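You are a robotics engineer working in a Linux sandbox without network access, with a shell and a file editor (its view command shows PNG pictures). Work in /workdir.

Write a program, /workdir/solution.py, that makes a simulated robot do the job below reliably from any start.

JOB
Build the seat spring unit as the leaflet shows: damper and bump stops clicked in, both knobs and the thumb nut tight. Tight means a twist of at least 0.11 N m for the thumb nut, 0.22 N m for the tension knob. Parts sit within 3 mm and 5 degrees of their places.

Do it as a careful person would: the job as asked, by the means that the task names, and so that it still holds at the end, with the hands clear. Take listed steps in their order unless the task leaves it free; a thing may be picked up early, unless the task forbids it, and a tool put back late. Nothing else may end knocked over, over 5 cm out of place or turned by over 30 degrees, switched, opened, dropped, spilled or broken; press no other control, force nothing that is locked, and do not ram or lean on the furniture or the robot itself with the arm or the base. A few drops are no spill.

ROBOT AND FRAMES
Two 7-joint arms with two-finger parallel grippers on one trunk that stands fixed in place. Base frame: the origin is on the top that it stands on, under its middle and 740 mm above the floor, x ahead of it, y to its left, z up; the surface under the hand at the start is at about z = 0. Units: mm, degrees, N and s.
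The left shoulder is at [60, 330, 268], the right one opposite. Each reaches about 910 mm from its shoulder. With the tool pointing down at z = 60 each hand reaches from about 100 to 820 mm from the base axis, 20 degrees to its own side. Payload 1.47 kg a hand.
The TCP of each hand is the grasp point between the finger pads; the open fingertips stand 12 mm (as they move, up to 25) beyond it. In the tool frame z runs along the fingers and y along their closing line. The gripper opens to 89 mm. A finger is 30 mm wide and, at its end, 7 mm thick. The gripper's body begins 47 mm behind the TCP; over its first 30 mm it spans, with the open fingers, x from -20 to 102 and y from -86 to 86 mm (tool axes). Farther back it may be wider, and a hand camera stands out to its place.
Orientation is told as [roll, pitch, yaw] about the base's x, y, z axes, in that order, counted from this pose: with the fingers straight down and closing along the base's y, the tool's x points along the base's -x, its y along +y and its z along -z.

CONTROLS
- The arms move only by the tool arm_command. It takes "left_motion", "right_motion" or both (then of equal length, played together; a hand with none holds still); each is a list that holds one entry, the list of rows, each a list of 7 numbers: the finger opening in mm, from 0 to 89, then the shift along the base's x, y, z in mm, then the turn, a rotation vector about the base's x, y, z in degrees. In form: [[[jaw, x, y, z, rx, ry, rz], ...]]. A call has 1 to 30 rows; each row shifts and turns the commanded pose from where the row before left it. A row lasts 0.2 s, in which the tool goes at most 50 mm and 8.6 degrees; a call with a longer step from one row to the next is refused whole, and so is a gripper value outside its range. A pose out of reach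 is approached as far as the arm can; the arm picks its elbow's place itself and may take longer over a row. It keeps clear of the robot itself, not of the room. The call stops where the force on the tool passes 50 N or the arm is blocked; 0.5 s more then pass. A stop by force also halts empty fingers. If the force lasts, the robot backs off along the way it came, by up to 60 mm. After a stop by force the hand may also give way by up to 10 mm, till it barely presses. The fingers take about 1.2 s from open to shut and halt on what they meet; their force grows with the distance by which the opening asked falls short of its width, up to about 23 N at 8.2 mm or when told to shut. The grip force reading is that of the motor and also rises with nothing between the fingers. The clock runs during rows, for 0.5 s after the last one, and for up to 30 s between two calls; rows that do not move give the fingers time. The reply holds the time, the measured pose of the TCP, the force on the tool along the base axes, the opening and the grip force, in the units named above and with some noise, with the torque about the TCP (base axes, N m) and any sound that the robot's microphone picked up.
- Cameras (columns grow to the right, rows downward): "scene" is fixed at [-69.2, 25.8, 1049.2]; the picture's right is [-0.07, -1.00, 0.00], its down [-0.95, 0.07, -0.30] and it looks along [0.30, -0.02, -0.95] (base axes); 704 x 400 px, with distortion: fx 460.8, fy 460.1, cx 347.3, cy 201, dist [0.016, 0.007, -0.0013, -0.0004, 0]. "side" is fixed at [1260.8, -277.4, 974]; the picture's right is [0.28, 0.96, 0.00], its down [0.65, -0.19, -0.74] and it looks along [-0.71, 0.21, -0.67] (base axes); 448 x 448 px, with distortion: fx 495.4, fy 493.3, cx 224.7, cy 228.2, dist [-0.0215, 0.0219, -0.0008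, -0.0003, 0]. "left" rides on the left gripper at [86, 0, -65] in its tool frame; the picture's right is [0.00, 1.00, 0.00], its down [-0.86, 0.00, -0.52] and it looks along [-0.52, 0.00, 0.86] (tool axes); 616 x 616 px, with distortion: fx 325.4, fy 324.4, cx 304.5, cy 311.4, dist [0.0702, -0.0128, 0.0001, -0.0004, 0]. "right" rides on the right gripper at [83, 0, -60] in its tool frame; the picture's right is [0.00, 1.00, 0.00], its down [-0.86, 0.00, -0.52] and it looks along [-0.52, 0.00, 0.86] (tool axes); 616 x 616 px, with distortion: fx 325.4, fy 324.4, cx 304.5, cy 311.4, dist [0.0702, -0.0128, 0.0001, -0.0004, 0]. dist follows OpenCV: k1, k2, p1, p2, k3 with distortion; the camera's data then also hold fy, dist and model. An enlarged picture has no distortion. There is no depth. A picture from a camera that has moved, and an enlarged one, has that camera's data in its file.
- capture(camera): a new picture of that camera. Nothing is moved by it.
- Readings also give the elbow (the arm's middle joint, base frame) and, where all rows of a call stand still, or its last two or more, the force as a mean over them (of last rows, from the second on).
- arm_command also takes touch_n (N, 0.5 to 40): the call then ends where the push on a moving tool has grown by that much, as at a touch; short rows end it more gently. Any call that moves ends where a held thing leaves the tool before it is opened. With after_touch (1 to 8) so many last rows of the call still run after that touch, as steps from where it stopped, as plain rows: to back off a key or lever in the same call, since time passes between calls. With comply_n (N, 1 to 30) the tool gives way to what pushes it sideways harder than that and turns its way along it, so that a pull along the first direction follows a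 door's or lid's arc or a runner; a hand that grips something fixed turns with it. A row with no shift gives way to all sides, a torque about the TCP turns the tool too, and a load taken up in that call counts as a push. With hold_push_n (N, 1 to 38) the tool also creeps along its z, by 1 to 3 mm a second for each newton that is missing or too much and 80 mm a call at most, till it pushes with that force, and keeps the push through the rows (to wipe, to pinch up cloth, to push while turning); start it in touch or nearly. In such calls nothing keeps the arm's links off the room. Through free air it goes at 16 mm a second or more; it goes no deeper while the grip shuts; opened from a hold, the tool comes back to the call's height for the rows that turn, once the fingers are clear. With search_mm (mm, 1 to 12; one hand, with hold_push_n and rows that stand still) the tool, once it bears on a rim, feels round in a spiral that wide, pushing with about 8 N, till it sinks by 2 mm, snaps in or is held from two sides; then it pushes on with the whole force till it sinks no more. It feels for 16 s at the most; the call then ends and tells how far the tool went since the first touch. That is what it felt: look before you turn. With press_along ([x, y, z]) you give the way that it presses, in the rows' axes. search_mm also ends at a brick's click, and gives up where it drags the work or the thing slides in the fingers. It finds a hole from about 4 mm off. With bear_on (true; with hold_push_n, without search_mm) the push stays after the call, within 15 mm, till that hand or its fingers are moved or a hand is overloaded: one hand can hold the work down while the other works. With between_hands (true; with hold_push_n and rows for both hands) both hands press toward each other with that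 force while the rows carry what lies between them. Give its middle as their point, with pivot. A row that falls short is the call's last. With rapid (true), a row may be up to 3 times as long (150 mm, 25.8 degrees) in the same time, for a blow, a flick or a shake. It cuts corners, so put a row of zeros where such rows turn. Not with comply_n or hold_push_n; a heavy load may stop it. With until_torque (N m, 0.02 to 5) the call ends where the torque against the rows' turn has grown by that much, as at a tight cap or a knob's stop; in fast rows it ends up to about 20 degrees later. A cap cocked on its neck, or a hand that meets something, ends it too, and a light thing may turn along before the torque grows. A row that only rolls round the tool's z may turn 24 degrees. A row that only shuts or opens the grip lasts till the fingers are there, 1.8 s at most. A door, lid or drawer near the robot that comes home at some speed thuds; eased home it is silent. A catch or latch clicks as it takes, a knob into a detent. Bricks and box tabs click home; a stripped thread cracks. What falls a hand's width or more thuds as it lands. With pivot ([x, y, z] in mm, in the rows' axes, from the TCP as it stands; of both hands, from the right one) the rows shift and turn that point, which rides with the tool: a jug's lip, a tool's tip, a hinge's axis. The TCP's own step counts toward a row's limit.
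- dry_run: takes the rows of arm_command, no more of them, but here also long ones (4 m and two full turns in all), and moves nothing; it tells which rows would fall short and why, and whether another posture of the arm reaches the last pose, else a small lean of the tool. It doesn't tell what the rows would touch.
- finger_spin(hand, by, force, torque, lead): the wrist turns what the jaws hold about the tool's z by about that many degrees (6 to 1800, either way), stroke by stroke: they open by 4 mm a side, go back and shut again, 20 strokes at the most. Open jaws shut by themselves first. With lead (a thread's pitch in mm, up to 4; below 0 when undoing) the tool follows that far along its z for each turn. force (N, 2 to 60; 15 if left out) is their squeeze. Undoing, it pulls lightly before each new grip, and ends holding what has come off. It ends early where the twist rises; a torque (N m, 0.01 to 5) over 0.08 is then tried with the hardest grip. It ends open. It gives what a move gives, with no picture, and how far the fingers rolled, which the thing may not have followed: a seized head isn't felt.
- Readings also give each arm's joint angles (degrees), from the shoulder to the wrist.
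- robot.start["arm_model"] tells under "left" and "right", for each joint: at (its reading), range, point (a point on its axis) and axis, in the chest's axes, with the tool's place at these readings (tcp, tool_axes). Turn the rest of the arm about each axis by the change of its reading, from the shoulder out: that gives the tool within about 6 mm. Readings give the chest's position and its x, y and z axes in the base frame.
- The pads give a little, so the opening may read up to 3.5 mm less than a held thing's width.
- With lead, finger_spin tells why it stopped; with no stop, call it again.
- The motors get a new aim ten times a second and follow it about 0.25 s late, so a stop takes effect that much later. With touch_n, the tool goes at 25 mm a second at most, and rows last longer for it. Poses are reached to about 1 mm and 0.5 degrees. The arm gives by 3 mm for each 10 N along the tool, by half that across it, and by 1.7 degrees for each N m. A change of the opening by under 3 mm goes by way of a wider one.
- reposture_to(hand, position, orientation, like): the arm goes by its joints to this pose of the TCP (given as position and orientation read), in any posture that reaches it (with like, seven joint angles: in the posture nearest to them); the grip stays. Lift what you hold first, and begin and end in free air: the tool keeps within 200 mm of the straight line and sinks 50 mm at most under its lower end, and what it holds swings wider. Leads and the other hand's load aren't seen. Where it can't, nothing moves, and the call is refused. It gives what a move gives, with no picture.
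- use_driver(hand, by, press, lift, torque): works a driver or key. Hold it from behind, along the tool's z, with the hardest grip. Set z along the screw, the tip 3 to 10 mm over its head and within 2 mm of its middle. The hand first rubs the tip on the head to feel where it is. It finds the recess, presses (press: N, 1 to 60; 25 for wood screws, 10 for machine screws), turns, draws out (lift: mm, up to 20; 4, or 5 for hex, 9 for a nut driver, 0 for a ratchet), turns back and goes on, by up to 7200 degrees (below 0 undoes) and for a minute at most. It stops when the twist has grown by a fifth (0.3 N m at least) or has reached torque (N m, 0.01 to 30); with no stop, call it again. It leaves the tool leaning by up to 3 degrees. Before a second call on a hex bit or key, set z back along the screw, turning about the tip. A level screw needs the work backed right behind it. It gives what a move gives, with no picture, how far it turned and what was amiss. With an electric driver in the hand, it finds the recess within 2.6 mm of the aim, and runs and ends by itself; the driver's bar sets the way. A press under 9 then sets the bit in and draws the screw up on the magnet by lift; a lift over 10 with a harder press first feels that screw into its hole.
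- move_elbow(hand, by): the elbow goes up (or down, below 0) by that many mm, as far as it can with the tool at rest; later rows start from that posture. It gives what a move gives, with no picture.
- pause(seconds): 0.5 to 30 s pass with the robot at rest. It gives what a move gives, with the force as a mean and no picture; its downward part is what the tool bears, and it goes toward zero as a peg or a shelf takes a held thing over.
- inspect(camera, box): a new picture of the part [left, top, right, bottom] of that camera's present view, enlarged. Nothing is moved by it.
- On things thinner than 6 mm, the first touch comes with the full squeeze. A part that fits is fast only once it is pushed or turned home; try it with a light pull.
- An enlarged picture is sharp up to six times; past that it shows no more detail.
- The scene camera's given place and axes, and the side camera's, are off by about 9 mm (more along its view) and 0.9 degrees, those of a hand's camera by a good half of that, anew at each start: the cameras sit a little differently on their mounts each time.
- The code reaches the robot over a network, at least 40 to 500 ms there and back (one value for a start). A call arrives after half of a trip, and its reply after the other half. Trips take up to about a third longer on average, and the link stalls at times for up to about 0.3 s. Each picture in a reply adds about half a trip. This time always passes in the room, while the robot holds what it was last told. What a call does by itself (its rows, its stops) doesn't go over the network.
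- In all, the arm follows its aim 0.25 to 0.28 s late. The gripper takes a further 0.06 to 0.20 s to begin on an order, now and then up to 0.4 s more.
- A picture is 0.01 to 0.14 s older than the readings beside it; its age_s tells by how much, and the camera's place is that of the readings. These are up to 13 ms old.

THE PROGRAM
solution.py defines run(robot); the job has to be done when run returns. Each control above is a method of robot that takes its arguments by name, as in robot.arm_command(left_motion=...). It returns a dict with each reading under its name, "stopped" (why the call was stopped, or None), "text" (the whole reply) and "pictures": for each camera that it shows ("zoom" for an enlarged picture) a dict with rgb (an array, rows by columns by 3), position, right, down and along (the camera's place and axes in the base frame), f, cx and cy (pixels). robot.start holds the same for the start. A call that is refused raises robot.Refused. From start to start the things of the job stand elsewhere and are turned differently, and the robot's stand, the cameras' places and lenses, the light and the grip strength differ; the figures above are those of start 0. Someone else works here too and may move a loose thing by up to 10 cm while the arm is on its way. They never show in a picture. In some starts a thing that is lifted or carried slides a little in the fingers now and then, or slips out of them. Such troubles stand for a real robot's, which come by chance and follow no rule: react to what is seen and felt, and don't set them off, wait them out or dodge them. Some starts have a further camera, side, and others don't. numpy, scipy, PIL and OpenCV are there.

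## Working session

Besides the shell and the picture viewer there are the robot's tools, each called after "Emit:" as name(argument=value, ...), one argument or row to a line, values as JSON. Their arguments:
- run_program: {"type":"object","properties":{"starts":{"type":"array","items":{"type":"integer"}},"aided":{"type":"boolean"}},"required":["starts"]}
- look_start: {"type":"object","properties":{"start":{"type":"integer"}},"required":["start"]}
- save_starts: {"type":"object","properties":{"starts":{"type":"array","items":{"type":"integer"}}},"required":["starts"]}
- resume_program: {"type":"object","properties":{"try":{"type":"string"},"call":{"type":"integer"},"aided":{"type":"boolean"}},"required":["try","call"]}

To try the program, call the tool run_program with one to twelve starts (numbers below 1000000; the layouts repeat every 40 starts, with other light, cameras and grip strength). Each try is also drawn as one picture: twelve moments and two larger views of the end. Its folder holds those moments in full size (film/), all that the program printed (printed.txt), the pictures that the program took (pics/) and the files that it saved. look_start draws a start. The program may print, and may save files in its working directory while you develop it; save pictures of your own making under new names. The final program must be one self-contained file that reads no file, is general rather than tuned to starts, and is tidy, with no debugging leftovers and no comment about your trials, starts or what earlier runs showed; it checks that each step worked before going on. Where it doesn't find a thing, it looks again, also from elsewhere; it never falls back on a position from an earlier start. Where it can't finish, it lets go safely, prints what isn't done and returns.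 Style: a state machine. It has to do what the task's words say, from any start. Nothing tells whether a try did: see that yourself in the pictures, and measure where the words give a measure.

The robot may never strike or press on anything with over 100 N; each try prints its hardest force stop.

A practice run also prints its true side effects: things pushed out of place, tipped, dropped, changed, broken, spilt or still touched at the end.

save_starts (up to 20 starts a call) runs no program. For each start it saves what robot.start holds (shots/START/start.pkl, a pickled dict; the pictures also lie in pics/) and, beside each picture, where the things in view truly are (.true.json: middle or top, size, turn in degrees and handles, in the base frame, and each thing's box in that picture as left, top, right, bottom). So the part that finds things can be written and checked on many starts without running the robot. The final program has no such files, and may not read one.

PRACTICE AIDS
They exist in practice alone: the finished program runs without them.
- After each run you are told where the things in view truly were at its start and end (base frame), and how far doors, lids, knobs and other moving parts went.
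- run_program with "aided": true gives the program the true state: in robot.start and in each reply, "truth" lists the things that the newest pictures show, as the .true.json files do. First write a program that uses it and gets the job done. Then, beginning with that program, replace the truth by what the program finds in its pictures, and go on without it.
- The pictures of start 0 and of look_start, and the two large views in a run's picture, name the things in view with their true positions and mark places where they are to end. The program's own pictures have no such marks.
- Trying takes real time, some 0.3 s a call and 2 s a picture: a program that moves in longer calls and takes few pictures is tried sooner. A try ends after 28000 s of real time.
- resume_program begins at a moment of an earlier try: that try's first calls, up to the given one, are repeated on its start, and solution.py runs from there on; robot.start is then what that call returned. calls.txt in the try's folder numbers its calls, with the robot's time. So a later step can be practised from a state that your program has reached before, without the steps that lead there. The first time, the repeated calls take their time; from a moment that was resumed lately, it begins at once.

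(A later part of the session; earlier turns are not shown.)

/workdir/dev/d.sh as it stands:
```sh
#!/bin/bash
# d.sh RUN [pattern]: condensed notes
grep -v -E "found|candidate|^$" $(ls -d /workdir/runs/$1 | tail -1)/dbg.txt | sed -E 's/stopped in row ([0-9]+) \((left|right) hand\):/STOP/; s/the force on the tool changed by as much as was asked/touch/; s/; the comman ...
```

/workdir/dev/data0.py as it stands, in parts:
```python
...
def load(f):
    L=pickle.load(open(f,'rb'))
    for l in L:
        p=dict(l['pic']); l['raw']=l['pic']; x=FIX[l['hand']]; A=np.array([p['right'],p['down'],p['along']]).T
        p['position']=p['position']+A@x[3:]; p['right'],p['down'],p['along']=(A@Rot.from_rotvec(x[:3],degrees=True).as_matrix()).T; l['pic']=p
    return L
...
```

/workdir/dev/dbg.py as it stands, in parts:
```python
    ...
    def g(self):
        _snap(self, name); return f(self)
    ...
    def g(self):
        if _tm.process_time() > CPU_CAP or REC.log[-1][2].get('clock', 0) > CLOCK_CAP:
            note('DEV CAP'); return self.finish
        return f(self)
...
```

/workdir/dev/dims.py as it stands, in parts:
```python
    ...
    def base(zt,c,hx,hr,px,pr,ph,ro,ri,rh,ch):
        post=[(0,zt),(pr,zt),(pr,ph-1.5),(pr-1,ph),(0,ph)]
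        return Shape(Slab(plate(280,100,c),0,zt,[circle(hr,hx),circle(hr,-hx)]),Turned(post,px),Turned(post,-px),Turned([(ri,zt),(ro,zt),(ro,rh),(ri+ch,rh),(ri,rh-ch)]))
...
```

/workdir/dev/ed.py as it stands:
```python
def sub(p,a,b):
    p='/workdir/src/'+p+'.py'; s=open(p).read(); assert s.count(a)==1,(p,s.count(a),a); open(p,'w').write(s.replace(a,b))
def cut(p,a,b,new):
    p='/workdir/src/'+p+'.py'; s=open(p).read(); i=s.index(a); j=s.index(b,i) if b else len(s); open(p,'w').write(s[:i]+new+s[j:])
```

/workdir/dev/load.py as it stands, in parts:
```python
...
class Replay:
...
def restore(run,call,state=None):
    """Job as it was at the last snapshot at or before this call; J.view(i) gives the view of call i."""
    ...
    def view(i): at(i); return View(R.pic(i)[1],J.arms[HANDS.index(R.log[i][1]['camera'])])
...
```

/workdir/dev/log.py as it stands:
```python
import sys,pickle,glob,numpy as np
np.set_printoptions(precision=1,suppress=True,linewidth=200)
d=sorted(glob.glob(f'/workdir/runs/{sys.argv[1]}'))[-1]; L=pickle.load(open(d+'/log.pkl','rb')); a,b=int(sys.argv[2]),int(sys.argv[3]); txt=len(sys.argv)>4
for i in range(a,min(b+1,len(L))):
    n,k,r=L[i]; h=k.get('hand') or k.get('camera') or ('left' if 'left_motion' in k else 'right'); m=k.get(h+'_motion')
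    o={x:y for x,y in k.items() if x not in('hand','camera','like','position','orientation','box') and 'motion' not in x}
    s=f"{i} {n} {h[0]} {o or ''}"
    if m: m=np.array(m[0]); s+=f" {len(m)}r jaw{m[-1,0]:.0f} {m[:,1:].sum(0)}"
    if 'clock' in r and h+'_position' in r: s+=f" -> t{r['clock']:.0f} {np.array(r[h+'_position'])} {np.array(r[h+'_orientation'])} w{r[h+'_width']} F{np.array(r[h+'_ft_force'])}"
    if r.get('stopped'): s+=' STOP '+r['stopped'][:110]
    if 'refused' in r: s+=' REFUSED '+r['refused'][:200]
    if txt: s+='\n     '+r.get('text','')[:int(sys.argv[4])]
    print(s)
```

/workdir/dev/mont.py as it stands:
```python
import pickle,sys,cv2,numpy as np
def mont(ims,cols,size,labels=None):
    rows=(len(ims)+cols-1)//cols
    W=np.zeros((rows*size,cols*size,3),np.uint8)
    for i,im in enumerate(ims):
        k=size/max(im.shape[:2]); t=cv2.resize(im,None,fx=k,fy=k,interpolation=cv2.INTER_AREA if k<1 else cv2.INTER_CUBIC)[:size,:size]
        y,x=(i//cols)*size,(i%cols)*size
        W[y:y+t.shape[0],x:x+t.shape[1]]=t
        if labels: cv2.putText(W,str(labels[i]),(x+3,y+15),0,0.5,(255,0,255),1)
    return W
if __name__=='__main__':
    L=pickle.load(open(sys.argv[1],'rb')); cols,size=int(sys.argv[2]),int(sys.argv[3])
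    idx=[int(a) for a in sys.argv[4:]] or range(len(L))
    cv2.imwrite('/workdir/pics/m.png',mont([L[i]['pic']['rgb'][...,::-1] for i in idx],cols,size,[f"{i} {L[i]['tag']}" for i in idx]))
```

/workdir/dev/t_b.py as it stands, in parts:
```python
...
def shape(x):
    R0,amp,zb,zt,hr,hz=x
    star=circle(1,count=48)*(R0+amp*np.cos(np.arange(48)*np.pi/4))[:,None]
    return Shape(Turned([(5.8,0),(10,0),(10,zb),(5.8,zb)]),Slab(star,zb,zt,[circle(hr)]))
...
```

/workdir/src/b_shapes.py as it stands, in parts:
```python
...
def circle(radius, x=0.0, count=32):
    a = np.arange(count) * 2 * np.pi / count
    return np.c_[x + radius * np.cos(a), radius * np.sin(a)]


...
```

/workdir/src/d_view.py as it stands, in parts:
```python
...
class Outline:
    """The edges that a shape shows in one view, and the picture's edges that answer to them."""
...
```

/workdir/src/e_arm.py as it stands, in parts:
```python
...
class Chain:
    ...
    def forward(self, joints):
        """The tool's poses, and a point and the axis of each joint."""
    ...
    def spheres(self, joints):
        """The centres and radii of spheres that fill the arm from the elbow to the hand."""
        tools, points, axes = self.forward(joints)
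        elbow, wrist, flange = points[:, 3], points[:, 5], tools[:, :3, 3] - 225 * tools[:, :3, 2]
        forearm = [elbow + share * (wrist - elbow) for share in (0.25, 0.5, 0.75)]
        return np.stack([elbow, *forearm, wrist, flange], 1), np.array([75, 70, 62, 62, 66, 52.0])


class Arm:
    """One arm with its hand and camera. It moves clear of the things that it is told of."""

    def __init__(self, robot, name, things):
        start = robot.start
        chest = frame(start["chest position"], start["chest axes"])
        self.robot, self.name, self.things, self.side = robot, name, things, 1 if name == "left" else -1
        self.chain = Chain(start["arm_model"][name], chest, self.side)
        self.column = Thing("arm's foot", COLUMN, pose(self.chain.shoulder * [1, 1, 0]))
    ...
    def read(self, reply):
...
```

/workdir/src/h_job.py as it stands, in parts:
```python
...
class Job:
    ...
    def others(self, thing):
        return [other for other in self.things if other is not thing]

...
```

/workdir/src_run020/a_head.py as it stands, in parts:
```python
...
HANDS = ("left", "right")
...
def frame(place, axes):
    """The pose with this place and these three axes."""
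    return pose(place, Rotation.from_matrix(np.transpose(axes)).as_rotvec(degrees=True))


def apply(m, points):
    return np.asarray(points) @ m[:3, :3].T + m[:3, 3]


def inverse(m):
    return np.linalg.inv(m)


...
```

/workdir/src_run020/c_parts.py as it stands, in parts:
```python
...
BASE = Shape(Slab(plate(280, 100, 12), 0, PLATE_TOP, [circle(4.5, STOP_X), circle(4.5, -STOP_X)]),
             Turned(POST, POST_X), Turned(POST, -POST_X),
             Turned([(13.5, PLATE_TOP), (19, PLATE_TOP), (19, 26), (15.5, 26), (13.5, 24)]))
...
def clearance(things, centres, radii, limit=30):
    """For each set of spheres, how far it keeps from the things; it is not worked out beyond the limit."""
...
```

View /workdir/pics/m.png

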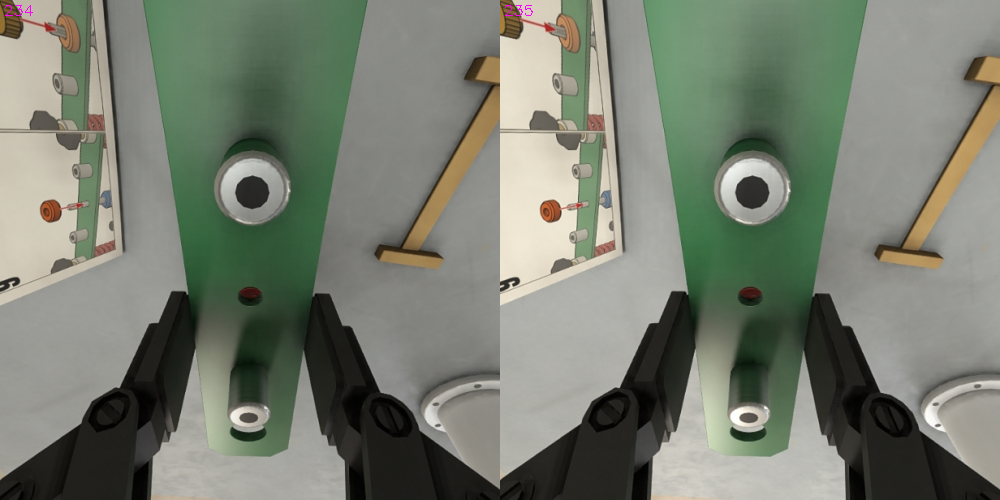

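```bash
cd /workdir; cat > /tmp/b.py <<'E'
import pickle,glob,numpy as np
n=0
for d in sorted(glob.glob('runs/0[12]*')):
    try: log=pickle.load(open(d+'/log.pkl','rb'))
    except Exception as e: continue
    C={}
    for i,(nm,k,r) in enumerate(log):
        for t in r.get('truth',[]) if isinstance(r,dict) else []:
            if any(w in t['name'] for w in ('base','rack','rest','leaflet')): C.setdefault(t['name'],[]).append((i,np.array(t['centre'])))
    n+=1
    for k,v in C.items():
        m=max(np.linalg.norm((c-v[0][1])[:2]) for _,c in v)
        if m>3: print(d,k,round(m,1),[i for i,c in v if np.linalg.norm((c-v[0][1])[:2])>3][:1])
print(n, list(C))
E
python /tmp/b.py
```

```text
runs/010_start13 leaflet 10.2 [115]
runs/010_start24 bracket rest 6.0 [71]
runs/010_start8 seat bracket 271.2 [242]
runs/011_start30 seat bracket 794.1 [224]
runs/012_start30 seat bracket 244.1 [206]
runs/012_start8 seat bracket 24.0 [209]
runs/013_start0 seat bracket 174.9 [209]
runs/013_start0 bracket rest 6.1 [216]
runs/013_start24 seat bracket 297.2 [232]
runs/013_start8 spring unit base 4.1 [170]
runs/013_start8 seat bracket 271.0 [300]
runs/014_start1 seat bracket 372.1 [348]
runs/014_start37 seat bracket 509.1 [642]
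runs/015_start14 seat bracket 206.2 [241]
runs/015_start6 seat bracket 213.9 [195]
runs/015_start9 seat bracket 276.2 [191]
runs/016_start11 seat bracket 237.4 [244]
runs/016_start15 seat bracket 217.0 [207]
runs/016_start16 seat bracket 301.4 [209]
runs/016_start17 seat bracket 240.3 [205]
runs/016_start18 seat bracket 299.9 [207]
runs/016_start19 seat bracket 265.3 [255]
runs/016_start2 seat bracket 488.0 [218]
runs/016_start3 seat bracket 258.4 [209]
runs/016_start4 seat bracket 247.7 [230]
runs/016_start5 seat bracket 558.5 [248]
runs/016_start7 seat bracket 236.9 [255]
runs/017_start10 seat bracket 189.8 [273]
runs/017_start12 seat bracket 247.7 [264]
runs/017_start16 seat bracket 302.7 [237]
runs/017_start21 seat bracket 121.1 [233]
runs/017_start22 seat bracket 295.2 [249]
runs/017_start23 seat bracket 202.0 [247]
runs/017_start25 seat bracket 124.0 [208]
runs/017_start27 seat bracket 248.1 [209]
runs/017_start28 seat bracket 174.7 [216]
runs/017_start29 seat bracket 228.4 [295]
runs/020_start0 seat bracket 192.6 [230]
runs/020_start1 seat bracket 372.1 [288]
runs/020_start20 seat bracket 249.1 [223]
runs/020_start31 seat bracket 209.0 [233]
runs/020_start32 seat bracket 574.5 [215]
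runs/020_start33 seat bracket 249.5 [252]
runs/020_start34 seat bracket 232.5 [266]
runs/020_start34 bracket rest 6.4 [267]
runs/020_start36 seat bracket 592.4 [216]
runs/020_start38 seat bracket 208.3 [238]
runs/020_start39 seat bracket 116.1 [266]
runs/021_start104 seat bracket 297.2 [287]
runs/021_start106 seat bracket 159.1 [215]
runs/021_start110 seat bracket 246.1 [207]
runs/021_start110 bracket rest 4.2 [207]
runs/021_start117 seat bracket 506.3 [363]
runs/021_start119 leaflet 23.3 [179]
runs/021_start82 seat bracket 258.7 [232]
runs/021_start84 seat bracket 247.7 [297]
runs/021_start85 seat bracket 316.6 [238]
runs/021_start88 seat bracket 271.2 [215]
runs/021_start93 seat bracket 594.6 [232]
70 ['spring unit base', 'seat bracket', 'leaflet', 'bracket rest', 'parts rack']
```

```bash
cd /workdir; export OMP_NUM_THREADS=1; cat > /tmp/b.py <<'E'
exec(open('dev/load.py').read())
import collections
out=collections.defaultdict(list)
for d in sorted(glob.glob('runs/02[01]*')):
    S=pickle.load(open(d+'/snap.pkl','rb'))
    for s in S:
        if s['state']!='line_up': continue
        try:
            J=restore(d,s['call'],'line_up'); v=J.view(s['call']+1)
        except Exception as e: continue
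        o=Outline(v,BASE,J.base.pose,J.others(J.base))
        out[J.part.name].append((round(o.share_seen,2),len(o.points)))
for k,v in out.items(): print(k,sorted(v)[:8], np.median([a for a,b in v]))
E
time python /tmp/b.py
```

```text
damper [(np.float64(0.65), 338), (np.float64(0.71), 375), (np.float64(0.72), 378), (np.float64(0.73), 383), (np.float64(0.73), 384), (np.float64(0.75), 395), (np.float64(0.76), 398), (np.float64(0.76), 398)] 0.785
bump stop [(np.float64(0.39), 203), (np.float64(0.46), 263), (np.float64(0.47), 268), (np.float64(0.48), 272), (np.float64(0.48), 277), (np.float64(0.49), 284), (np.float64(0.5), 286), (np.float64(0.54), 278)] 0.715
spring cup [(np.float64(0.35), 193), (np.float64(0.39), 228), (np.float64(0.4), 231), (np.float64(0.43), 219), (np.float64(0.44), 221), (np.float64(0.44), 222), (np.float64(0.44), 222), (np.float64(0.44), 223)] 0.47
spring [(np.float64(0.28), 145), (np.float64(0.37), 193), (np.float64(0.38), 198), (np.float64(0.38), 204), (np.float64(0.39), 207), (np.float64(0.39), 210), (np.float64(0.39), 214), (np.float64(0.4), 211)] 0.42
bracket [(np.float64(0.0), 0), (np.float64(0.0), 0), (np.float64(0.0), 0), (np.float64(0.07), 35), (np.float64(0.08), 44), (np.float64(0.12), 70), (np.float64(0.14), 73), (np.float64(0.14), 73)] 0.165
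guide bush [(np.float64(0.14), 72), (np.float64(0.2), 103), (np.float64(0.23), 137), (np.float64(0.26), 130), (np.float64(0.26), 135), (np.float64(0.27), 135), (np.float64(0.27), 136), (np.float64(0.27), 137)] 0.41
tension knob [(np.float64(0.12), 61), (np.float64(0.14), 72), (np.float64(0.14), 74), (np.float64(0.16), 85), (np.float64(0.17), 87), (np.float64(0.17), 88), (np.float64(0.19), 99), (np.float64(0.2), 103)] 0.24
rubber buffer [(np.float64(0.13), 67), (np.float64(0.14), 72), (np.float64(0.14), 73), (np.float64(0.15), 76), (np.float64(0.15), 77), (np.float64(0.21), 111), (np.float64(0.22), 114), (np.float64(0.24), 124)] 0.24
thumb nut [(np.float64(0.0), 0), (np.float64(0.14), 73), (np.float64(0.14), 75), (np.float64(0.14), 75), (np.float64(0.15), 76), (np.float64(0.17), 85), (np.float64(0.2), 101), (np.float64(0.23), 118)] 0.23
real	0m33.923s
user	0m32.952s
sys	0m0.666s
```

```bash
cd /workdir; bash dev/d.sh 021_start119 200 | awk -F'[[ ]' '$2>=100' | head -60; cat runs/021_start119/printed.txt | tail
```

```text
[100 225s] held [-0.2 -0. -0.6] [0.1 0.2 0.] 0.86 23.2
[101 225s] base support 0.87
[101 225s] base [0.4 -0.3 0.] -0.25
[104 232s] over [-0.2 -0.2 15.2] [0. -0.1 0.1]
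[105 235s] down [-0.4 0. 0.5] [-2.4 1.2 2.5] False True
[108 238s] check [-0.4 0.1 -0.4] 0.87
[108 238s] plan bump stop right -48 0.9 lean 0 drop 0
[110 242s] seen [273.8 124.6 -0.] [0.6 -0.1 -0.] 0 0.93
[114 250s] gripped 23.6 [0.2 0. -0.1]
[119 260s] held [-0.2 0. -0.2] [-0. -0.5 -0.] 0.94 23.6
[120 260s] base support 0.92
[120 260s] base [-0.4 0.2 0.] -0.19
[122 265s] over [-0.2 -0.3 14.2] [0.1 -0.2 -0.1]
[123 267s] down [0.5 -0.5 0.3] [0.6 -1.7 2.1] False True
[126 271s] check [0.7 -0.7 -0.8] 0.81
[126 271s] plan spring cup left -100 3.9 lean 0 drop 48
[133 290s] seen [719.6 145.8 -0.] [-1.7 -0.1 -0.] 0 0.98
[137 299s] gripped 28.9 [0.3 -0.2 -0.1]
[142 306s] held [-0. -0. -0.3] [0.4 -0.1 0.] 0.97 28.9
[143 306s] base support 0.87
[143 306s] base [-0. 0.2 0.] 0.05
[144 309s] over [-0.1 -0.4 121.] [-0.3 -0.2 -0.]
[145 313s] down [0.4 -0.6 46.] [1.6 0.3 0.8] False False
[148 316s] check [-0.2 -0.1 0.2] 0.99
[148 316s] plan spring cup right 100 6.6 lean 38 drop 0
[154 330s] seen [861. -184. 0.] [0.8 -0.4 0.] 0 0.96
[159 341s] gripped 0.0 [0.6 0.1 0.]
[159 341s] TROUBLE pick the fingers did not close on the spring cup as they should
[171 360s] again [('spring cup', array([919.4, -144. , 9.5]), 0)]
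[171 360s] missing [] 4
[176 372s] look_over spring cup [919.8 -143.5 9.5] 0 -88 0.85
[176 372s] nudge spring cup [919.8 -143.5 9.5] ('right', np.float64(23.2), array([-14.2, 30.9, 0.]))
[198 440s] again [('spring cup', array([922.6, -124. , 9.5]), 0)]
[198 440s] missing [] 7
[203 450s] look_over spring cup [923.7 -122.3 8.3] 0 -105 0.87
[203 450s] nudge spring cup [923.7 -122.3 8.3] None
[214 498s] again [('spring cup', array([922.7, -122.5, 9.5]), 0)]
[214 498s] missing [] 5
[219 508s] look_over spring cup [923.4 -123. 9.5] 0 -54 0.83
[219 508s] nudge spring cup [923.4 -123. 9.5] ('right', np.float64(28.0), array([-7.9, 33.1, 0.]))
[227 556s] DEV CAP
no way to take the spring cup
no way to take the spring cup
not done: 1 x spring cup
not done: 2 x spring
not done: 1 x bracket
not done: 2 x guide bush
not done: 2 x tension knob
not done: 1 x rubber buffer
not done: 1 x thumb nut
calls 230 real 1440 cpu 700 MB 329 began 15:16:19
```

```bash
cd /workdir; export OMP_NUM_THREADS=1; python dev/log.py 021_start119 153 186 0 | cut -c1-220; cat > /tmp/b.py <<'E'
import pickle,glob,numpy as np,sys
log=pickle.load(open('runs/021_start119/log.pkl','rb'))
last={}
for i,(nm,k,r) in enumerate(log):
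    for t in r.get('truth',[]):
        if t['name'] in('leaflet',) or 'cup' in t['name']:
            key=t['name']; c=np.array(t['centre'])
            if i>150 and (key not in last or np.linalg.norm(c-last[key])>2): print(i,key,c,t.get('turn'),t.get('size'))
            last[key]=c
E
python /tmp/b.py | head -40
```

```text
153 reposture_to r  -> t330 [ 859.  -184.7  115.5] [  -0.2   37.9 -150.2] w42.5 F[0.  0.8 0.4]
     
154 inspect r 
     
155 arm_command r  2r jaw42 [  0.8  -0.4 -26.    0.    0.   -0. ] -> t332 [ 859.1 -185.2   88.3] [  -0.2   37.8 -150.2] w42.5 F[-0.1  0.1 -0.5]
     
156 arm_command r {'touch_n': 6} 3r jaw42 [  0.   0. -55.   0.   0.   0.] -> t336 [ 860.3 -185.    34.6] [  -0.2   37.9 -150.2] w42.5 F[-0.6  0.4  0. ]
     
157 arm_command r  3r jaw42 [-1.  0. -1.  0.  0.  0.] -> t338 [ 859.  -184.5   32.5] [  -0.2   37.9 -150.2] w42.5 F[-0.6 -0.8 -0.2]
     
158 arm_command r  3r jaw42 [1. 0. 1. 0. 0. 0.] -> t339 [ 859.9 -184.9   33.4] [  -0.2   37.9 -150.2] w42.5 F[ 0.6 -0.8  0. ]
     
159 arm_command r  2r jaw0 [0. 0. 0. 0. 0. 0.] -> t341 [ 859.9 -184.9   33.4] [  -0.2   37.9 -150.2] w0.0 F[0.6 0.1 0. ]
     
160 arm_command r  2r jaw42 [0. 0. 0. 0. 0. 0.] -> t343 [ 859.9 -185.    33.3] [  -0.2   37.9 -150.2] w41.4 F[0.7 0.2 0.7]
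     
161 arm_command r  4r jaw42 [  0.    0.  116.6   0.    0.    0. ] -> t345 [ 858.8 -184.6  152. ] [  -0.2   37.9 -150.2] w41.4 F[ 0.6 -0.1 -0.2]
     
162 arm_command l  2r jaw89 [0. 0. 0. 0. 0. 0.] -> t347 [168.7 735.7 519.6] [  0.    0.  165.1] w88.8 F[-0.2  0.1  0.5]
     
163 arm_command r  2r jaw89 [0. 0. 0. 0. 0. 0.] -> t349 [ 858.9 -184.5  151.7] [  -0.2   37.9 -150.2] w88.1 F[-0.2  0.2 -0.4]
     
164 reposture_to r  -> t352 [ 711.8 -145.7  240.2] [  0.  -14.9 -19.8] w88.1 F[ 0.3  0.4 -0.5]
     
165 capture r 
     
166 reposture_to r  -> t355 [ 741.  -129.2  192.4] [ -0.1 -29.9 -20. ] w88.1 F[1.  0.1 0.1]
     
167 capture r 
     
168 reposture_to r  -> t357 [ 740.1 -202.6  194.2] [  0.  -30.1 -19.8] w88.1 F[-0.2  0.1 -0.4]
     
169 capture r 
     
170 reposture_to r  -> t360 [741.  -55.8 193.3] [ -0.1 -30.  -19.9] w88.1 F[ 0.4 -0.6 -0.5]
     
171 capture r 
     
172 reposture_to r  -> t364 [758.6 -83.4 157.5] [ -0.1 -30.  -19.9] w88.1 F[ 0.1 -0.8  0. ]
     
173 inspect r 
     
174 reposture_to r  -> t368 [794.7 -97.6 185.2] [  37.6    0.  -109.9] w88.1 F[-0.3  0.2 -0.3]
     
175 reposture_to r  -> t372 [ 827.  -111.8  213.7] [ -0.1  45.  159.8] w88.1 F[ 0.6  0.1 -0.5]
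     
176 inspect r 
     
177 arm_command r  2r jaw0 [0. 0. 0. 0. 0. 0.] -> t405 [ 827.1 -112.6  213.1] [ -0.1  45.  159.8] w0.2 F[-0.7  0.  -1. ]
     
178 reposture_to r  -> t408 [ 914.6 -186.2  170.3] [   0.2   55.1 -155.1] w0.2 F[ 0.2 -0.2  0.1]
     
179 arm_command r  4r jaw0 [   0.    0. -116.    0.    0.    0.] -> t410 [ 913.  -184.4   53.7] [   0.2   55.1 -155.2] w0.2 F[-0.6  0.6  0.5]
     
180 arm_command r {'touch_n': 5} 2r jaw0 [  0.    0.  -25.8   0.    0.    0. ] -> t412 [ 913.5 -184.6   28.3] [   0.2   55.  -155.1] w0.2 F[0.3 0.3 0.8]
     
181 arm_command r {'touch_n': 8} 2r jaw0 [-14.2  30.9   0.    0.    0.    0. ] -> t415 [ 899.2 -153.6   28.8] [   0.2   55.1 -155.2] w0.2 F[-0.2  0.7 -1. ]
     
182 arm_command r  2r jaw0 [ 1.7 -3.6  0.   0.   0.   0. ] -> t416 [ 900.6 -157.9   28. ] [   0.2   55.1 -155.2] w0.2 F[-0.1  0.  -0.5]
     
183 arm_command r  5r jaw0 [  0.    0.  141.8   0.    0.    0. ] -> t419 [ 901.6 -160.1  168.4] [   0.2   55.  -155.1] w0.2 F[0.  0.6 0. ]
     
184 arm_command r  2r jaw89 [0. 0. 0. 0. 0. 0.] -> t421 [ 901.7 -160.1  168.4] [   0.2   55.1 -155.1] w88.5 F[-0.4 -0.4  0.5]
     
185 reposture_to r  -> t424 [740.4 -53.5 193.2] [ -0.1 -30.  -20. ] w88.5 F[ 0.6 -0.4 -0.2]
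     
186 capture r 
     
151 spring cup [ 861. -184.   10.] None [50.0, 50.0, 19.0]
151 spring cup [450. -80.  22.] None [50.0, 50.0, 19.0]
152 spring cup [ 861. -184.   10.] None [50.0, 50.0, 19.0]
152 spring cup [450. -80.  22.] None [50.0, 50.0, 19.0]
153 spring cup [ 861. -184.   10.] None [50.0, 50.0, 19.0]
153 spring cup [450. -80.  22.] None [50.0, 50.0, 19.0]
154 spring cup [ 861. -184.   10.] None [50.0, 50.0, 19.0]
154 spring cup [450. -80.  22.] None [50.0, 50.0, 19.0]
155 spring cup [ 861. -184.   10.] None [50.0, 50.0, 19.0]
155 spring cup [450. -80.  22.] None [50.0, 50.0, 19.0]
156 spring cup [ 920. -144.   10.] None [50.0, 50.0, 19.0]
156 spring cup [450. -80.  22.] None [50.0, 50.0, 19.0]
157 spring cup [ 920. -144.   10.] None [50.0, 50.0, 19.0]
157 spring cup [450. -80.  22.] None [50.0, 50.0, 19.0]
158 spring cup [ 920. -144.   10.] None [50.0, 50.0, 19.0]
158 spring cup [450. -80.  22.] None [50.0, 50.0, 19.0]
159 spring cup [ 920. -144.   10.] None [50.0, 50.0, 19.0]
159 spring cup [450. -80.  22.] None [50.0, 50.0, 19.0]
160 spring cup [ 920. -144.   10.] None [50.0, 50.0, 19.0]
160 spring cup [450. -80.  22.] None [50.0, 50.0, 19.0]
161 spring cup [ 920. -144.   10.] None [50.0, 50.0, 19.0]
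161 spring cup [450. -80.  22.] None [50.0, 50.0, 19.0]
162 spring cup [ 920. -144.   10.] None [50.0, 50.0, 19.0]
162 spring cup [450. -80.  22.] None [50.0, 50.0, 19.0]
163 spring cup [ 920. -144.   10.] None [50.0, 50.0, 19.0]
163 spring cup [450. -80.  22.] None [50.0, 50.0, 19.0]
164 spring cup [ 920. -144.   10.] None [50.0, 50.0, 19.0]
164 spring cup [450. -80.  22.] None [50.0, 50.0, 19.0]
165 spring cup [ 920. -144.   10.] None [50.0, 50.0, 19.0]
165 spring cup [450. -80.  22.] None [50.0, 50.0, 19.0]
166 spring cup [ 920. -144.   10.] None [50.0, 50.0, 19.0]
166 spring cup [450. -80.  22.] None [50.0, 50.0, 19.0]
167 spring cup [ 920. -144.   10.] None [50.0, 50.0, 19.0]
167 spring cup [450. -80.  22.] None [50.0, 50.0, 19.0]
168 spring cup [ 920. -144.   10.] None [50.0, 50.0, 19.0]
168 spring cup [450. -80.  22.] None [50.0, 50.0, 19.0]
169 spring cup [ 920. -144.   10.] None [50.0, 50.0, 19.0]
169 spring cup [450. -80.  22.] None [50.0, 50.0, 19.0]
170 spring cup [ 920. -144.   10.] None [50.0, 50.0, 19.0]
170 spring cup [450. -80.  22.] None [50.0, 50.0, 19.0]Exception ignored on flushing sys.stdout:
BrokenPipeError: [Errno 32] Broken pipe
```

View /workdir/runs/021_start119/film.png

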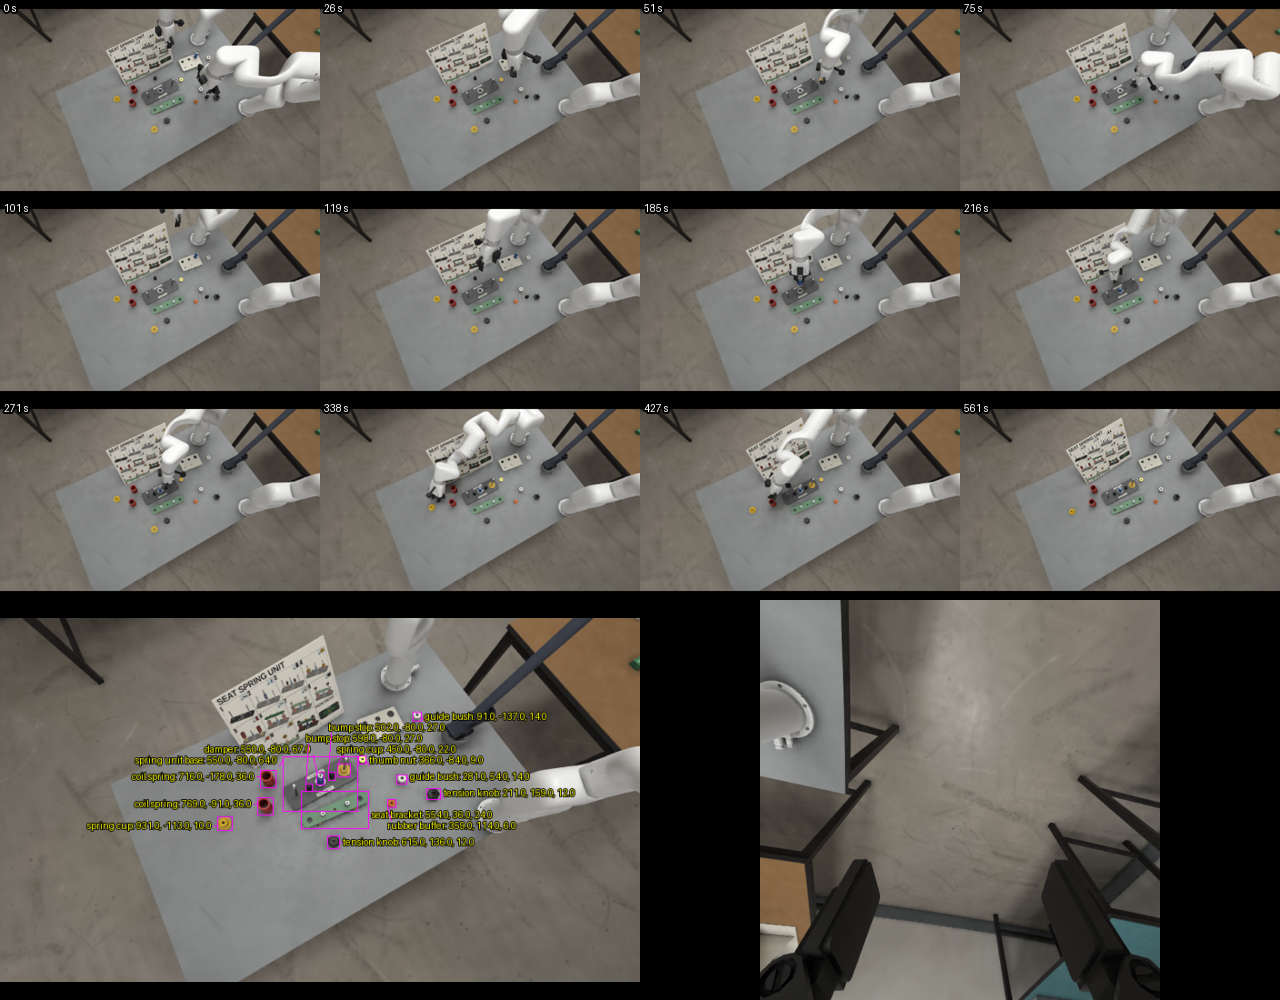

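```bash
cd /workdir; export OMP_NUM_THREADS=1; cat > /tmp/b.py <<'E'
exec(open('dev/load.py').read())
log=pickle.load(open('runs/021_start119/log.pkl','rb'))
last=None
for i,(nm,k,r) in enumerate(log):
    for t in r.get('truth',[]):
        if t['name'] in('leaflet',):
            c=np.array(t['centre'])
            if last is None or np.linalg.norm(c-last)>0.5: print(i,nm,t)
            last=c
J=restore('021_start119',176,'nudge')
L=[t for t in J.things if t.name=='leaflet'][0]
print(L.pose, apply(L.pose,L.shape.corners))
a=J.arms[1]
for i in range(150,186):
    r=log[i][2]
    if 'right_joint angles' in r:
        q=np.radians(r['right_joint angles'])[None]; c,g=a.chain.spheres(q)
        print(i,np.degrees(q[0]),[round(float(clearance([L],c[:,k:k+1],g[k:k+1],200)[0])) for k in range(6)], c[0,0], r['right_elbow'])
E
python /tmp/b.py
```

```text
0 start {'name': 'leaflet', 'centre': [547.0, -345.0, 133.0], 'size': [420.0, 193.0, 265.0], 'yaw': -180.0, 'tilt': 0, 'foot_top_z': [0.0, 265.0]}
179 arm_command {'name': 'leaflet', 'centre': [544.0, -361.0, 133.0], 'size': [420.0, 193.0, 265.0], 'yaw': -176.0, 'tilt': 0, 'foot_top_z': [0.0, 265.0]}
180 arm_command {'name': 'leaflet', 'centre': [543.0, -368.0, 133.0], 'size': [420.0, 193.0, 265.0], 'yaw': -174.0, 'tilt': 0, 'foot_top_z': [0.0, 265.0]}
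[[   0.     0.    -1.   546. ]
 [  -1.     0.    -0.  -248.7]
 [   0.     1.     0.     0. ]
 [   0.     0.     0.     1. ]] [[ 756.  -248.1   -0. ]
 [ 336.  -249.3    0. ]
 [ 756.  -248.1  265. ]
 [ 336.  -249.3  265. ]
 [ 756.5 -441.1   -0. ]
 [ 336.5 -442.3    0. ]
 [ 756.5 -441.1  265. ]
 [ 336.5 -442.3  265. ]]
150 [-46.3   1.9 -30.   64.9   1.2 113.6 -91. ] [200, 200, 200, 200, 200, 200] [  78.9 -388.   559.4] [80.2, -386.9, 560.2]
151 [-46.3   1.9 -30.   64.9   1.2 113.5 -91.1] [200, 200, 200, 200, 200, 200] [  78.9 -388.   559.4] [80.2, -386.9, 560.2]
152 [  6.8  49.7   1.8  58.3  20.3  37.7 -34.5] [110, 114, 124, 127, 127, 150] [ 315.1 -298.   417.6] [315.2, -298.6, 419.1]
153 [  8.1  57.7   1.2  62.4  27.8  26.8 -42.7] [84, 82, 87, 86, 80, 88] [ 332.6 -290.2  380.3] [336.2, -291.0, 377.3]
155 [  7.6  60.4   2.3  62.   28.1  24.7 -44. ] [75, 73, 78, 75, 68, 74] [ 337.7 -290.9  367.2] [336.4, -291.7, 366.1]
156 [  6.8  66.9   4.4  59.   28.3  21.  -46.2] [54, 54, 57, 53, 44, 48] [ 347.3 -291.8  334.9] [350.7, -292.5, 334.1]
157 [  6.8  67.    4.5  59.3  28.4  20.6 -46.4] [54, 54, 57, 52, 43, 46] [ 347.4 -291.6  334.4] [350.7, -292.5, 334.1]
158 [  6.8  67.1   4.5  59.   28.3  20.9 -46.2] [54, 54, 57, 52, 43, 47] [ 347.5 -291.6  333.9] [350.1, -289.9, 332.0]
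159 [  6.8  67.1   4.5  59.   28.3  20.9 -46.2] [54, 54, 57, 52, 43, 47] [ 347.5 -291.6  333.9] [350.1, -289.9, 332.0]
160 [  6.8  67.1   4.5  59.   28.3  20.9 -46.2] [54, 54, 57, 52, 43, 47] [ 347.5 -291.6  333.9] [350.1, -289.9, 332.0]
161 [  7.9  54.5   1.   62.1  25.5  30.  -40.1] [95, 93, 98, 98, 95, 106] [ 326.1 -292.2  395.5] [326.5, -292.6, 393.9]
162 [  7.9  54.6   1.   62.1  25.5  30.  -40.1] [94, 93, 98, 98, 94, 106] [ 326.3 -292.2  395.1] [326.5, -292.6, 393.9]
163 [  7.9  54.6   1.   62.1  25.5  30.  -40.1] [94, 93, 98, 98, 94, 106] [ 326.3 -292.2  395.1] [326.5, -292.6, 393.9]
164 [  18.8   32.5   -0.3   73.9  -10.2   62.1 -137.8] [199, 200, 200, 200, 200, 200] [ 250.8 -265.3  487. ] [251.8, -265.6, 486.4]
166 [  20.2   34.2    0.7   83.9  -29.7   42.2 -120.5] [196, 189, 200, 200, 200, 200] [ 254.8 -257.6  480.9] [254.7, -257.8, 478.7]
168 [  13.2   29.3    0.9   92.2  -28.9   36.3 -126.2] [200, 175, 173, 167, 163, 200] [ 243.7 -286.1  497.9] [243.6, -286.3, 496.8]
170 [  27.2   41.1   -0.1   72.2  -29.1   49.1 -117. ] [193, 200, 200, 200, 200, 200] [ 266.3 -224.   454.4] [265.9, -225.3, 452.7]
172 [  24.3   44.    -0.5   73.4  -29.6   44.1 -117.8] [176, 186, 200, 200, 200, 200] [ 279.9 -231.2  442.4] [277.8, -230.9, 439.9]
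174 [ 23.8  46.1  -2.   68.5 -35.9  41.9 -25.1] [168, 181, 200, 200, 200, 200] [ 287.  -231.9  433.5] [290.0, -232.7, 429.6]
175 [ 22.4  48.5  -2.1  63.1 -43.4  40.5  68.5] [157, 173, 200, 200, 200, 200] [ 295.5 -235.   423. ] [294.6, -237.7, 423.9]
177 [ 22.4  48.5  -2.2  63.3 -43.4  40.3  68.6] [157, 173, 199, 200, 200, 200] [ 295.6 -235.1  423. ] [294.6, -237.7, 423.9]
178 [  8.7  64.4   2.   50.3  44.9  16.  -54.1] [67, 75, 86, 90, 90, 83] [ 343.1 -284.9  347.4] [344.0, -283.4, 344.8]
179 [  7.   79.7  10.   40.7  45.1  10.1 -62. ] [28, 34, 44, 46, 44, 27] [ 354.  -284.8  269.7] [349.6, -284.3, 270.2]
180 [  7.4  85.6   9.8  34.1  43.5  11.  -60.7] [14, 20, 30, 31, 29, 13] [ 352.3 -283.1  239. ] [348.8, -282.7, 240.5]
181 [  8.9  80.8  12.8  42.9  45.9   5.1 -64.1] [36, 45, 57, 61, 61, 42] [ 351.8 -272.6  264.5] [350.1, -273.4, 263.4]
182 [  8.5  81.2  12.9  42.3  45.7   5.6 -64.2] [33, 42, 53, 57, 57, 37] [ 352.1 -274.6  262.4] [353.3, -275.2, 261.7]
183 [ 11.3  61.7   1.8  55.4  46.9  12.7 -54.8] [84, 93, 106, 111, 112, 104] [ 336.8 -273.   360.8] [338.1, -275.2, 361.3]
184 [ 11.3  61.7   1.9  55.4  46.9  12.7 -54.9] [84, 93, 106, 112, 113, 105] [ 336.8 -273.   360.8] [338.1, -275.2, 361.3]
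185 [  27.5   41.3   -0.3   71.9  -28.8   49.3 -117. ] [193, 200, 200, 200, 200, 200] [ 266.4 -222.8  453.6] [268.7, -222.6, 453.7]
```

```bash
cd /workdir; export OMP_NUM_THREADS=1; ls shots | head -50 | tr '\n' ' '; cat > /tmp/b.py <<'E'
exec(open('dev/load.py').read())
ims=[]
class Rb: pass
for s in sys.argv[1:]:
    st=pickle.load(open(f'shots/{s}/start.pkl','rb')); rb=Rb(); rb.start=st
    arms=[Arm(rb,h,[]) for h in HANDS]
    for cam in ('side','scene'):
        if cam not in st['pictures']: continue
        p=st['pictures'][cam]; k=2.2; im=cv2.resize(np.ascontiguousarray(p['rgb']),None,fx=k,fy=k,interpolation=cv2.INTER_CUBIC)
        C=inverse(frame(p['position'],[p[a] for a in('right','down','along')]))
        def px(P): l=apply(C,P); return (l[...,:2]/l[...,2:]*p['f']+[p['cx'],p['cy']])*k, p['f']/l[...,2]*k
        for a in arms:
            c,g=a.chain.spheres(a.joints[None]); _,pts,ax=a.chain.forward(a.joints[None])
            for cc,gg in zip(c[0],g):
                u,sc=px(cc); cv2.circle(im,tuple(int(x) for x in u),int(gg*sc),(255,0,255),1,cv2.LINE_AA)
            for j in (3,4,5):
                u,_=px(np.array([pts[0,j],pts[0,j]+120*ax[0,j]])); cv2.line(im,*[tuple(int(x) for x in w) for w in u],[(255,0,0),(0,200,0),(0,0,255)][j-3],2)
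            if cam=='side': print(a.name,np.degrees(a.joints),'\n',pts[0],'\n',ax[0].round(2))
        ims.append(im)
cv2.imwrite('pics/m.png',np.hstack([i[:880,:1000] for i in ims[:2]])[...,::-1])
E
python /tmp/b.py 0
```

```text
0 1 10 11 12 13 14 15 16 17 18 19 2 20 21 22 23 24 25 26 27 28 29 3 30 31 32 33 34 35 36 37 38 39 4 5 6 7 8 9 left [  39.5  -16.2  -14.6  120.    -4.2   75.7 -153.6] 
 [[ 60.1 330.1 268. ]
 [ 60.1 330.1 268. ]
 [ -3.  382.1 549.4]
 [ 43.  361.3 563.6]
 [359.6 209.7 554.1]
 [359.6 209.7 554.1]
 [427.8 175.8 457.1]] 
 [[ 0.   0.  -1. ]
 [ 0.6  0.8  0. ]
 [ 0.2 -0.2 -1. ]
 [ 0.4  0.9 -0.1]
 [-0.9  0.4  0.2]
 [ 0.5  0.9  0. ]
 [-0.  -0.   1. ]]
right [  81.6  -27.4  -50.3  125.4  -21.6   74.1 -139.1] 
 [[  59.9 -329.9  268. ]
 [  59.9 -329.9  268. ]
 [  40.2 -463.3  528.2]
 [  84.5 -439.8  543.6]
 [ 367.2 -232.9  518.8]
 [ 367.2 -232.9  518.8]
 [ 424.6 -183.2  421.7]] 
 [[ 0.   0.   1. ]
 [-1.   0.1  0. ]
 [-0.1 -0.5  0.9]
 [-0.5  0.8  0.3]
 [ 0.7  0.6 -0.3]
 [-0.7  0.8  0. ]
 [-0.  -0.  -1. ]]
```

View /workdir/pics/m.png

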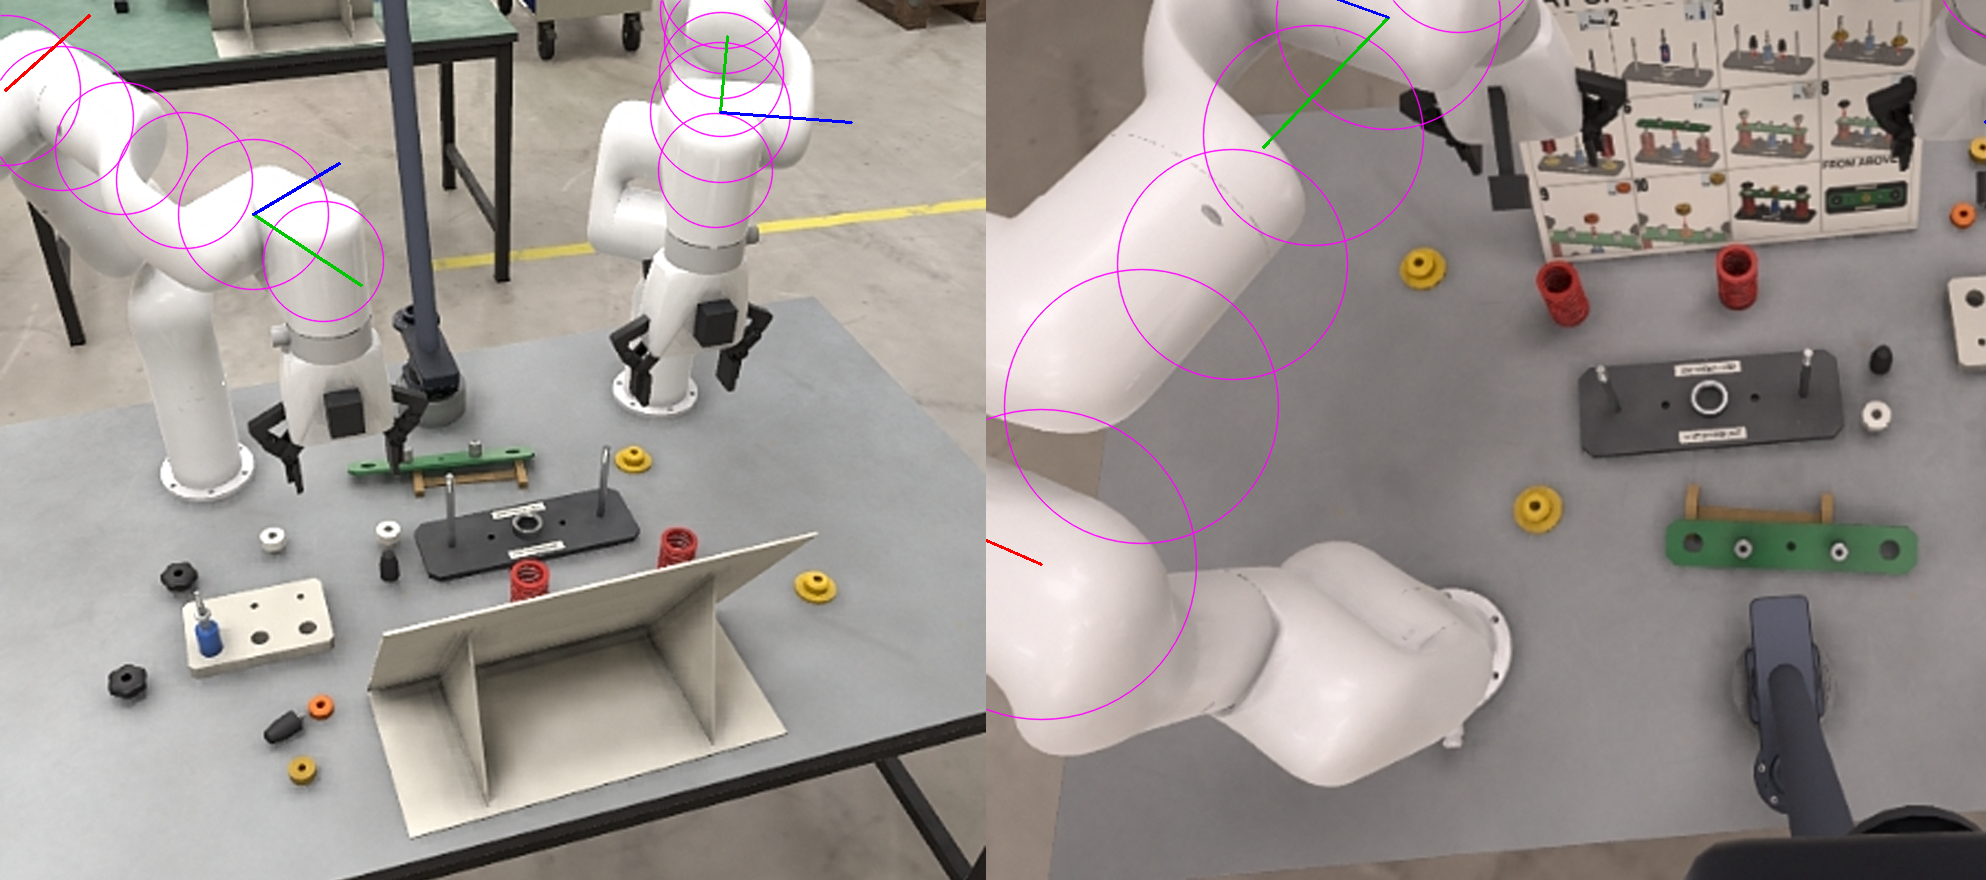

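```bash
cd /workdir; export OMP_NUM_THREADS=1; ls runs | grep 015; ls runs/015_start14/pics | grep -E "scene|side" | head -30; cat dev/scenepic.py; ls shots/0 shots/0/pics
```

```text
015_start10
015_start11
015_start12
015_start14
015_start15
015_start2
015_start3
015_start4
015_start5
015_start6
015_start7
015_start9
000_scene.json
000_scene.png
000_side.json
000_side.png
076_scene.json
076_scene.png
154_scene.json
154_scene.png


def _overhead(job):
    for arm in job.arms: arm.park()
    job.arms[0].robot.capture(camera='scene'); note('scene picture')
_ts = Job.take_stock
def _take_stock(self):
    if not self.views: _overhead(self)
    first = self.trail is None and self.part is None
    nxt = _ts(self)
    if first: _overhead(self)
    return nxt
_take_stock.__name__ = 'take_stock'; Job.take_stock = _take_stock
shots/0:
pics
start.pkl

shots/0/pics:
000_left.json
000_left.png
000_left.true.json
000_right.json
000_right.png
000_right.true.json
000_scene.json
000_scene.png
000_scene.true.json
000_side.json
000_side.png
000_side.true.json
```

```bash
cd /workdir; export OMP_NUM_THREADS=1; cp -r src src_run021; cat dev/t_plan.py; cat > /tmp/e.py <<'E'
exec(open('dev/ed.py').read())
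cut('e_arm','''        elbow, wrist, flange = points''','''class Arm:''','''        elbow, wrist, flange = points[:, 3], points[:, 5], tools[:, :3, 3] - 225 * tools[:, :3, 2]
        forearm = [elbow + share * (wrist - elbow) for share in (0, 0.25, 0.5, 0.75, 1)]
        bulges = [forearm[k] + self.side * far * axes[:, joint]
                  for k, far, joint in ((0, 80, 3), (1, 60, 3), (3, 62, 5), (4, 72, 5))]
        return np.stack([*forearm, flange, *bulges], 1), np.array([75, 70, 62, 62, 66, 52, 55, 55, 50, 48.0])


''')
E
python /tmp/e.py; sed -i 's/^cv2.imwrite.*/cv2.imwrite("pics\/m.png",mont([np.ascontiguousarray(i[:880,:1000,::-1] if i.shape[1]<1100 else i[:880,:880,::-1]) for i in ims],3,620))/; s/if cam==.side.: print.*/pass/' /tmp/b.py; python /tmp/b.py 0 3 7 2>&1 | tail -3
```

```text
import sys; sys.path.insert(0,'dev')
from fake import *
TRUTH=pickle.load(open('/workdir/truth_all.pkl','rb'))
TN={'coil spring':'spring','seat bracket':'bracket'}; K={k.name:k for k in LEAFLET_ORDER}
import os
EXTRA=pickle.load(open('/workdir/extra.pkl','rb')) if os.path.exists('/workdir/extra.pkl') else {}
def scene(n):
    r=Fake(n); r.verbose=False; th=[Thing("clamp", CLAMP, pose()), Thing("pole", POLE, pose())]; arms=[Arm(r,h,th) for h in HANDS]; arms[0].other,arms[1].other=arms[::-1]
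    for a in arms: a.joints=a.chain.solve(a.around(75,420,520)[None])[0][0]; a.pose=a.around(75,420,520); a.keep_out=a.outline()
    T=list(TRUTH[n]); T+=[t for t in EXTRA.get(n,[]) if t['name'] not in[x['name'] for x in T]]
    for t in T:
        nm=TN.get(t['name'],t['name']); c=np.array(t['centre'],float); P=level([c[0],c[1],t['yaw']])
        if nm=='spring unit base': base=Thing('base',BASE,P); th.append(base)
        elif nm=='parts rack': th.append(Thing(nm,RACK,P))
        elif nm=='bracket rest': th.append(Thing(nm,REST,P))
        elif nm=='leaflet':
            v=unit(np.array([-P[1,0],P[0,0],0])); v*=np.sign(v@(c-base.pose[:3,3])); th.append(Thing(nm,LEAFLET,level([*(c-96.5*v)[:2],bearing(v)])@pose(turn=90*X)))
        elif nm=='bracket':
            top=t['foot_top_z'][1]; P=pose(c)@pose(turn=t['yaw']*Z)@pose(turn=(-t['tilt'] if t['tilt']>8 else 0)*X)@pose([0,0,-12]); P[2,3]+=max(0,-apply(P,BRACKET.shape.corners)[:,2].min()); th.append(Thing(nm,BRACKET.shape,P,BRACKET))
        else: th.append(Thing(nm,K[nm].shape,resting(K[nm],c,t['tilt'] if t['tilt']>20 else 0,t['yaw']),K[nm]))
    for a in arms: a.ground=cv2.convexHull(np.float32([t.middle[:2] for t in th if t.kind or t.shape in (BASE,RACK,REST)]))[:,0].astype(float)
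    return arms,th,base
def desc(p): return f"{p.arm.name[0]} {p.cost:.1f}(t{angle_between(p.pinch.hold[:3,2],-Z):.0f}"+(f" d{p.place.drop}" if p.place.drop else "")+")"
if __name__=='__main__':
  for k in LEAFLET_ORDER*(len(sys.argv)<2): p=[q for g in families(k) for q in g]; print(k.name,len(p),[(round(angle_between(q.hold[:3,2],-Z)),round(float(q.cost),1),round(float(apply(inverse(q.hold),finger_tip(q.width)*Z)[2]),1)) for q in p[:4]])
  for n in map(int,sys.argv[1:]):
    arms,th,base=scene(n); t=time.time(); out=[]
    for k in LEAFLET_ORDER:
        seats=list(k.seats)
        for part in [x for x in th if x.kind is k]:
            d=''
            for i in range(3):
                p=make_plan(arms,part,base,seats); d+=' '+(desc(p) if p else 'NONE')
                if not p or p.seat is not None: break
                part.pose=p.place.tool@p.pinch.hold; d+=' >'
            seat=p.seat if p and p.seat is not None else seats[0]; seats.remove(seat)
            if not p or p.cost>5.5 or '>' in d: out.append(k.name.split()[-1]+d)
            part.pose=base.pose@pose([seat,0,k.height]); part.seat=seat
            if k in THREADS:
                P=part.pose; part.pose=shifted(P,THREADS[k][2]*Z); p=plan_regrip(arms,part); part.pose=P
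                if not p or p.cost>4: out.append('spin '+(desc(p) if p else 'NONE'))
    print(n,' | '.join(out),f'{time.time()-t:.0f}s',flush=True)
```

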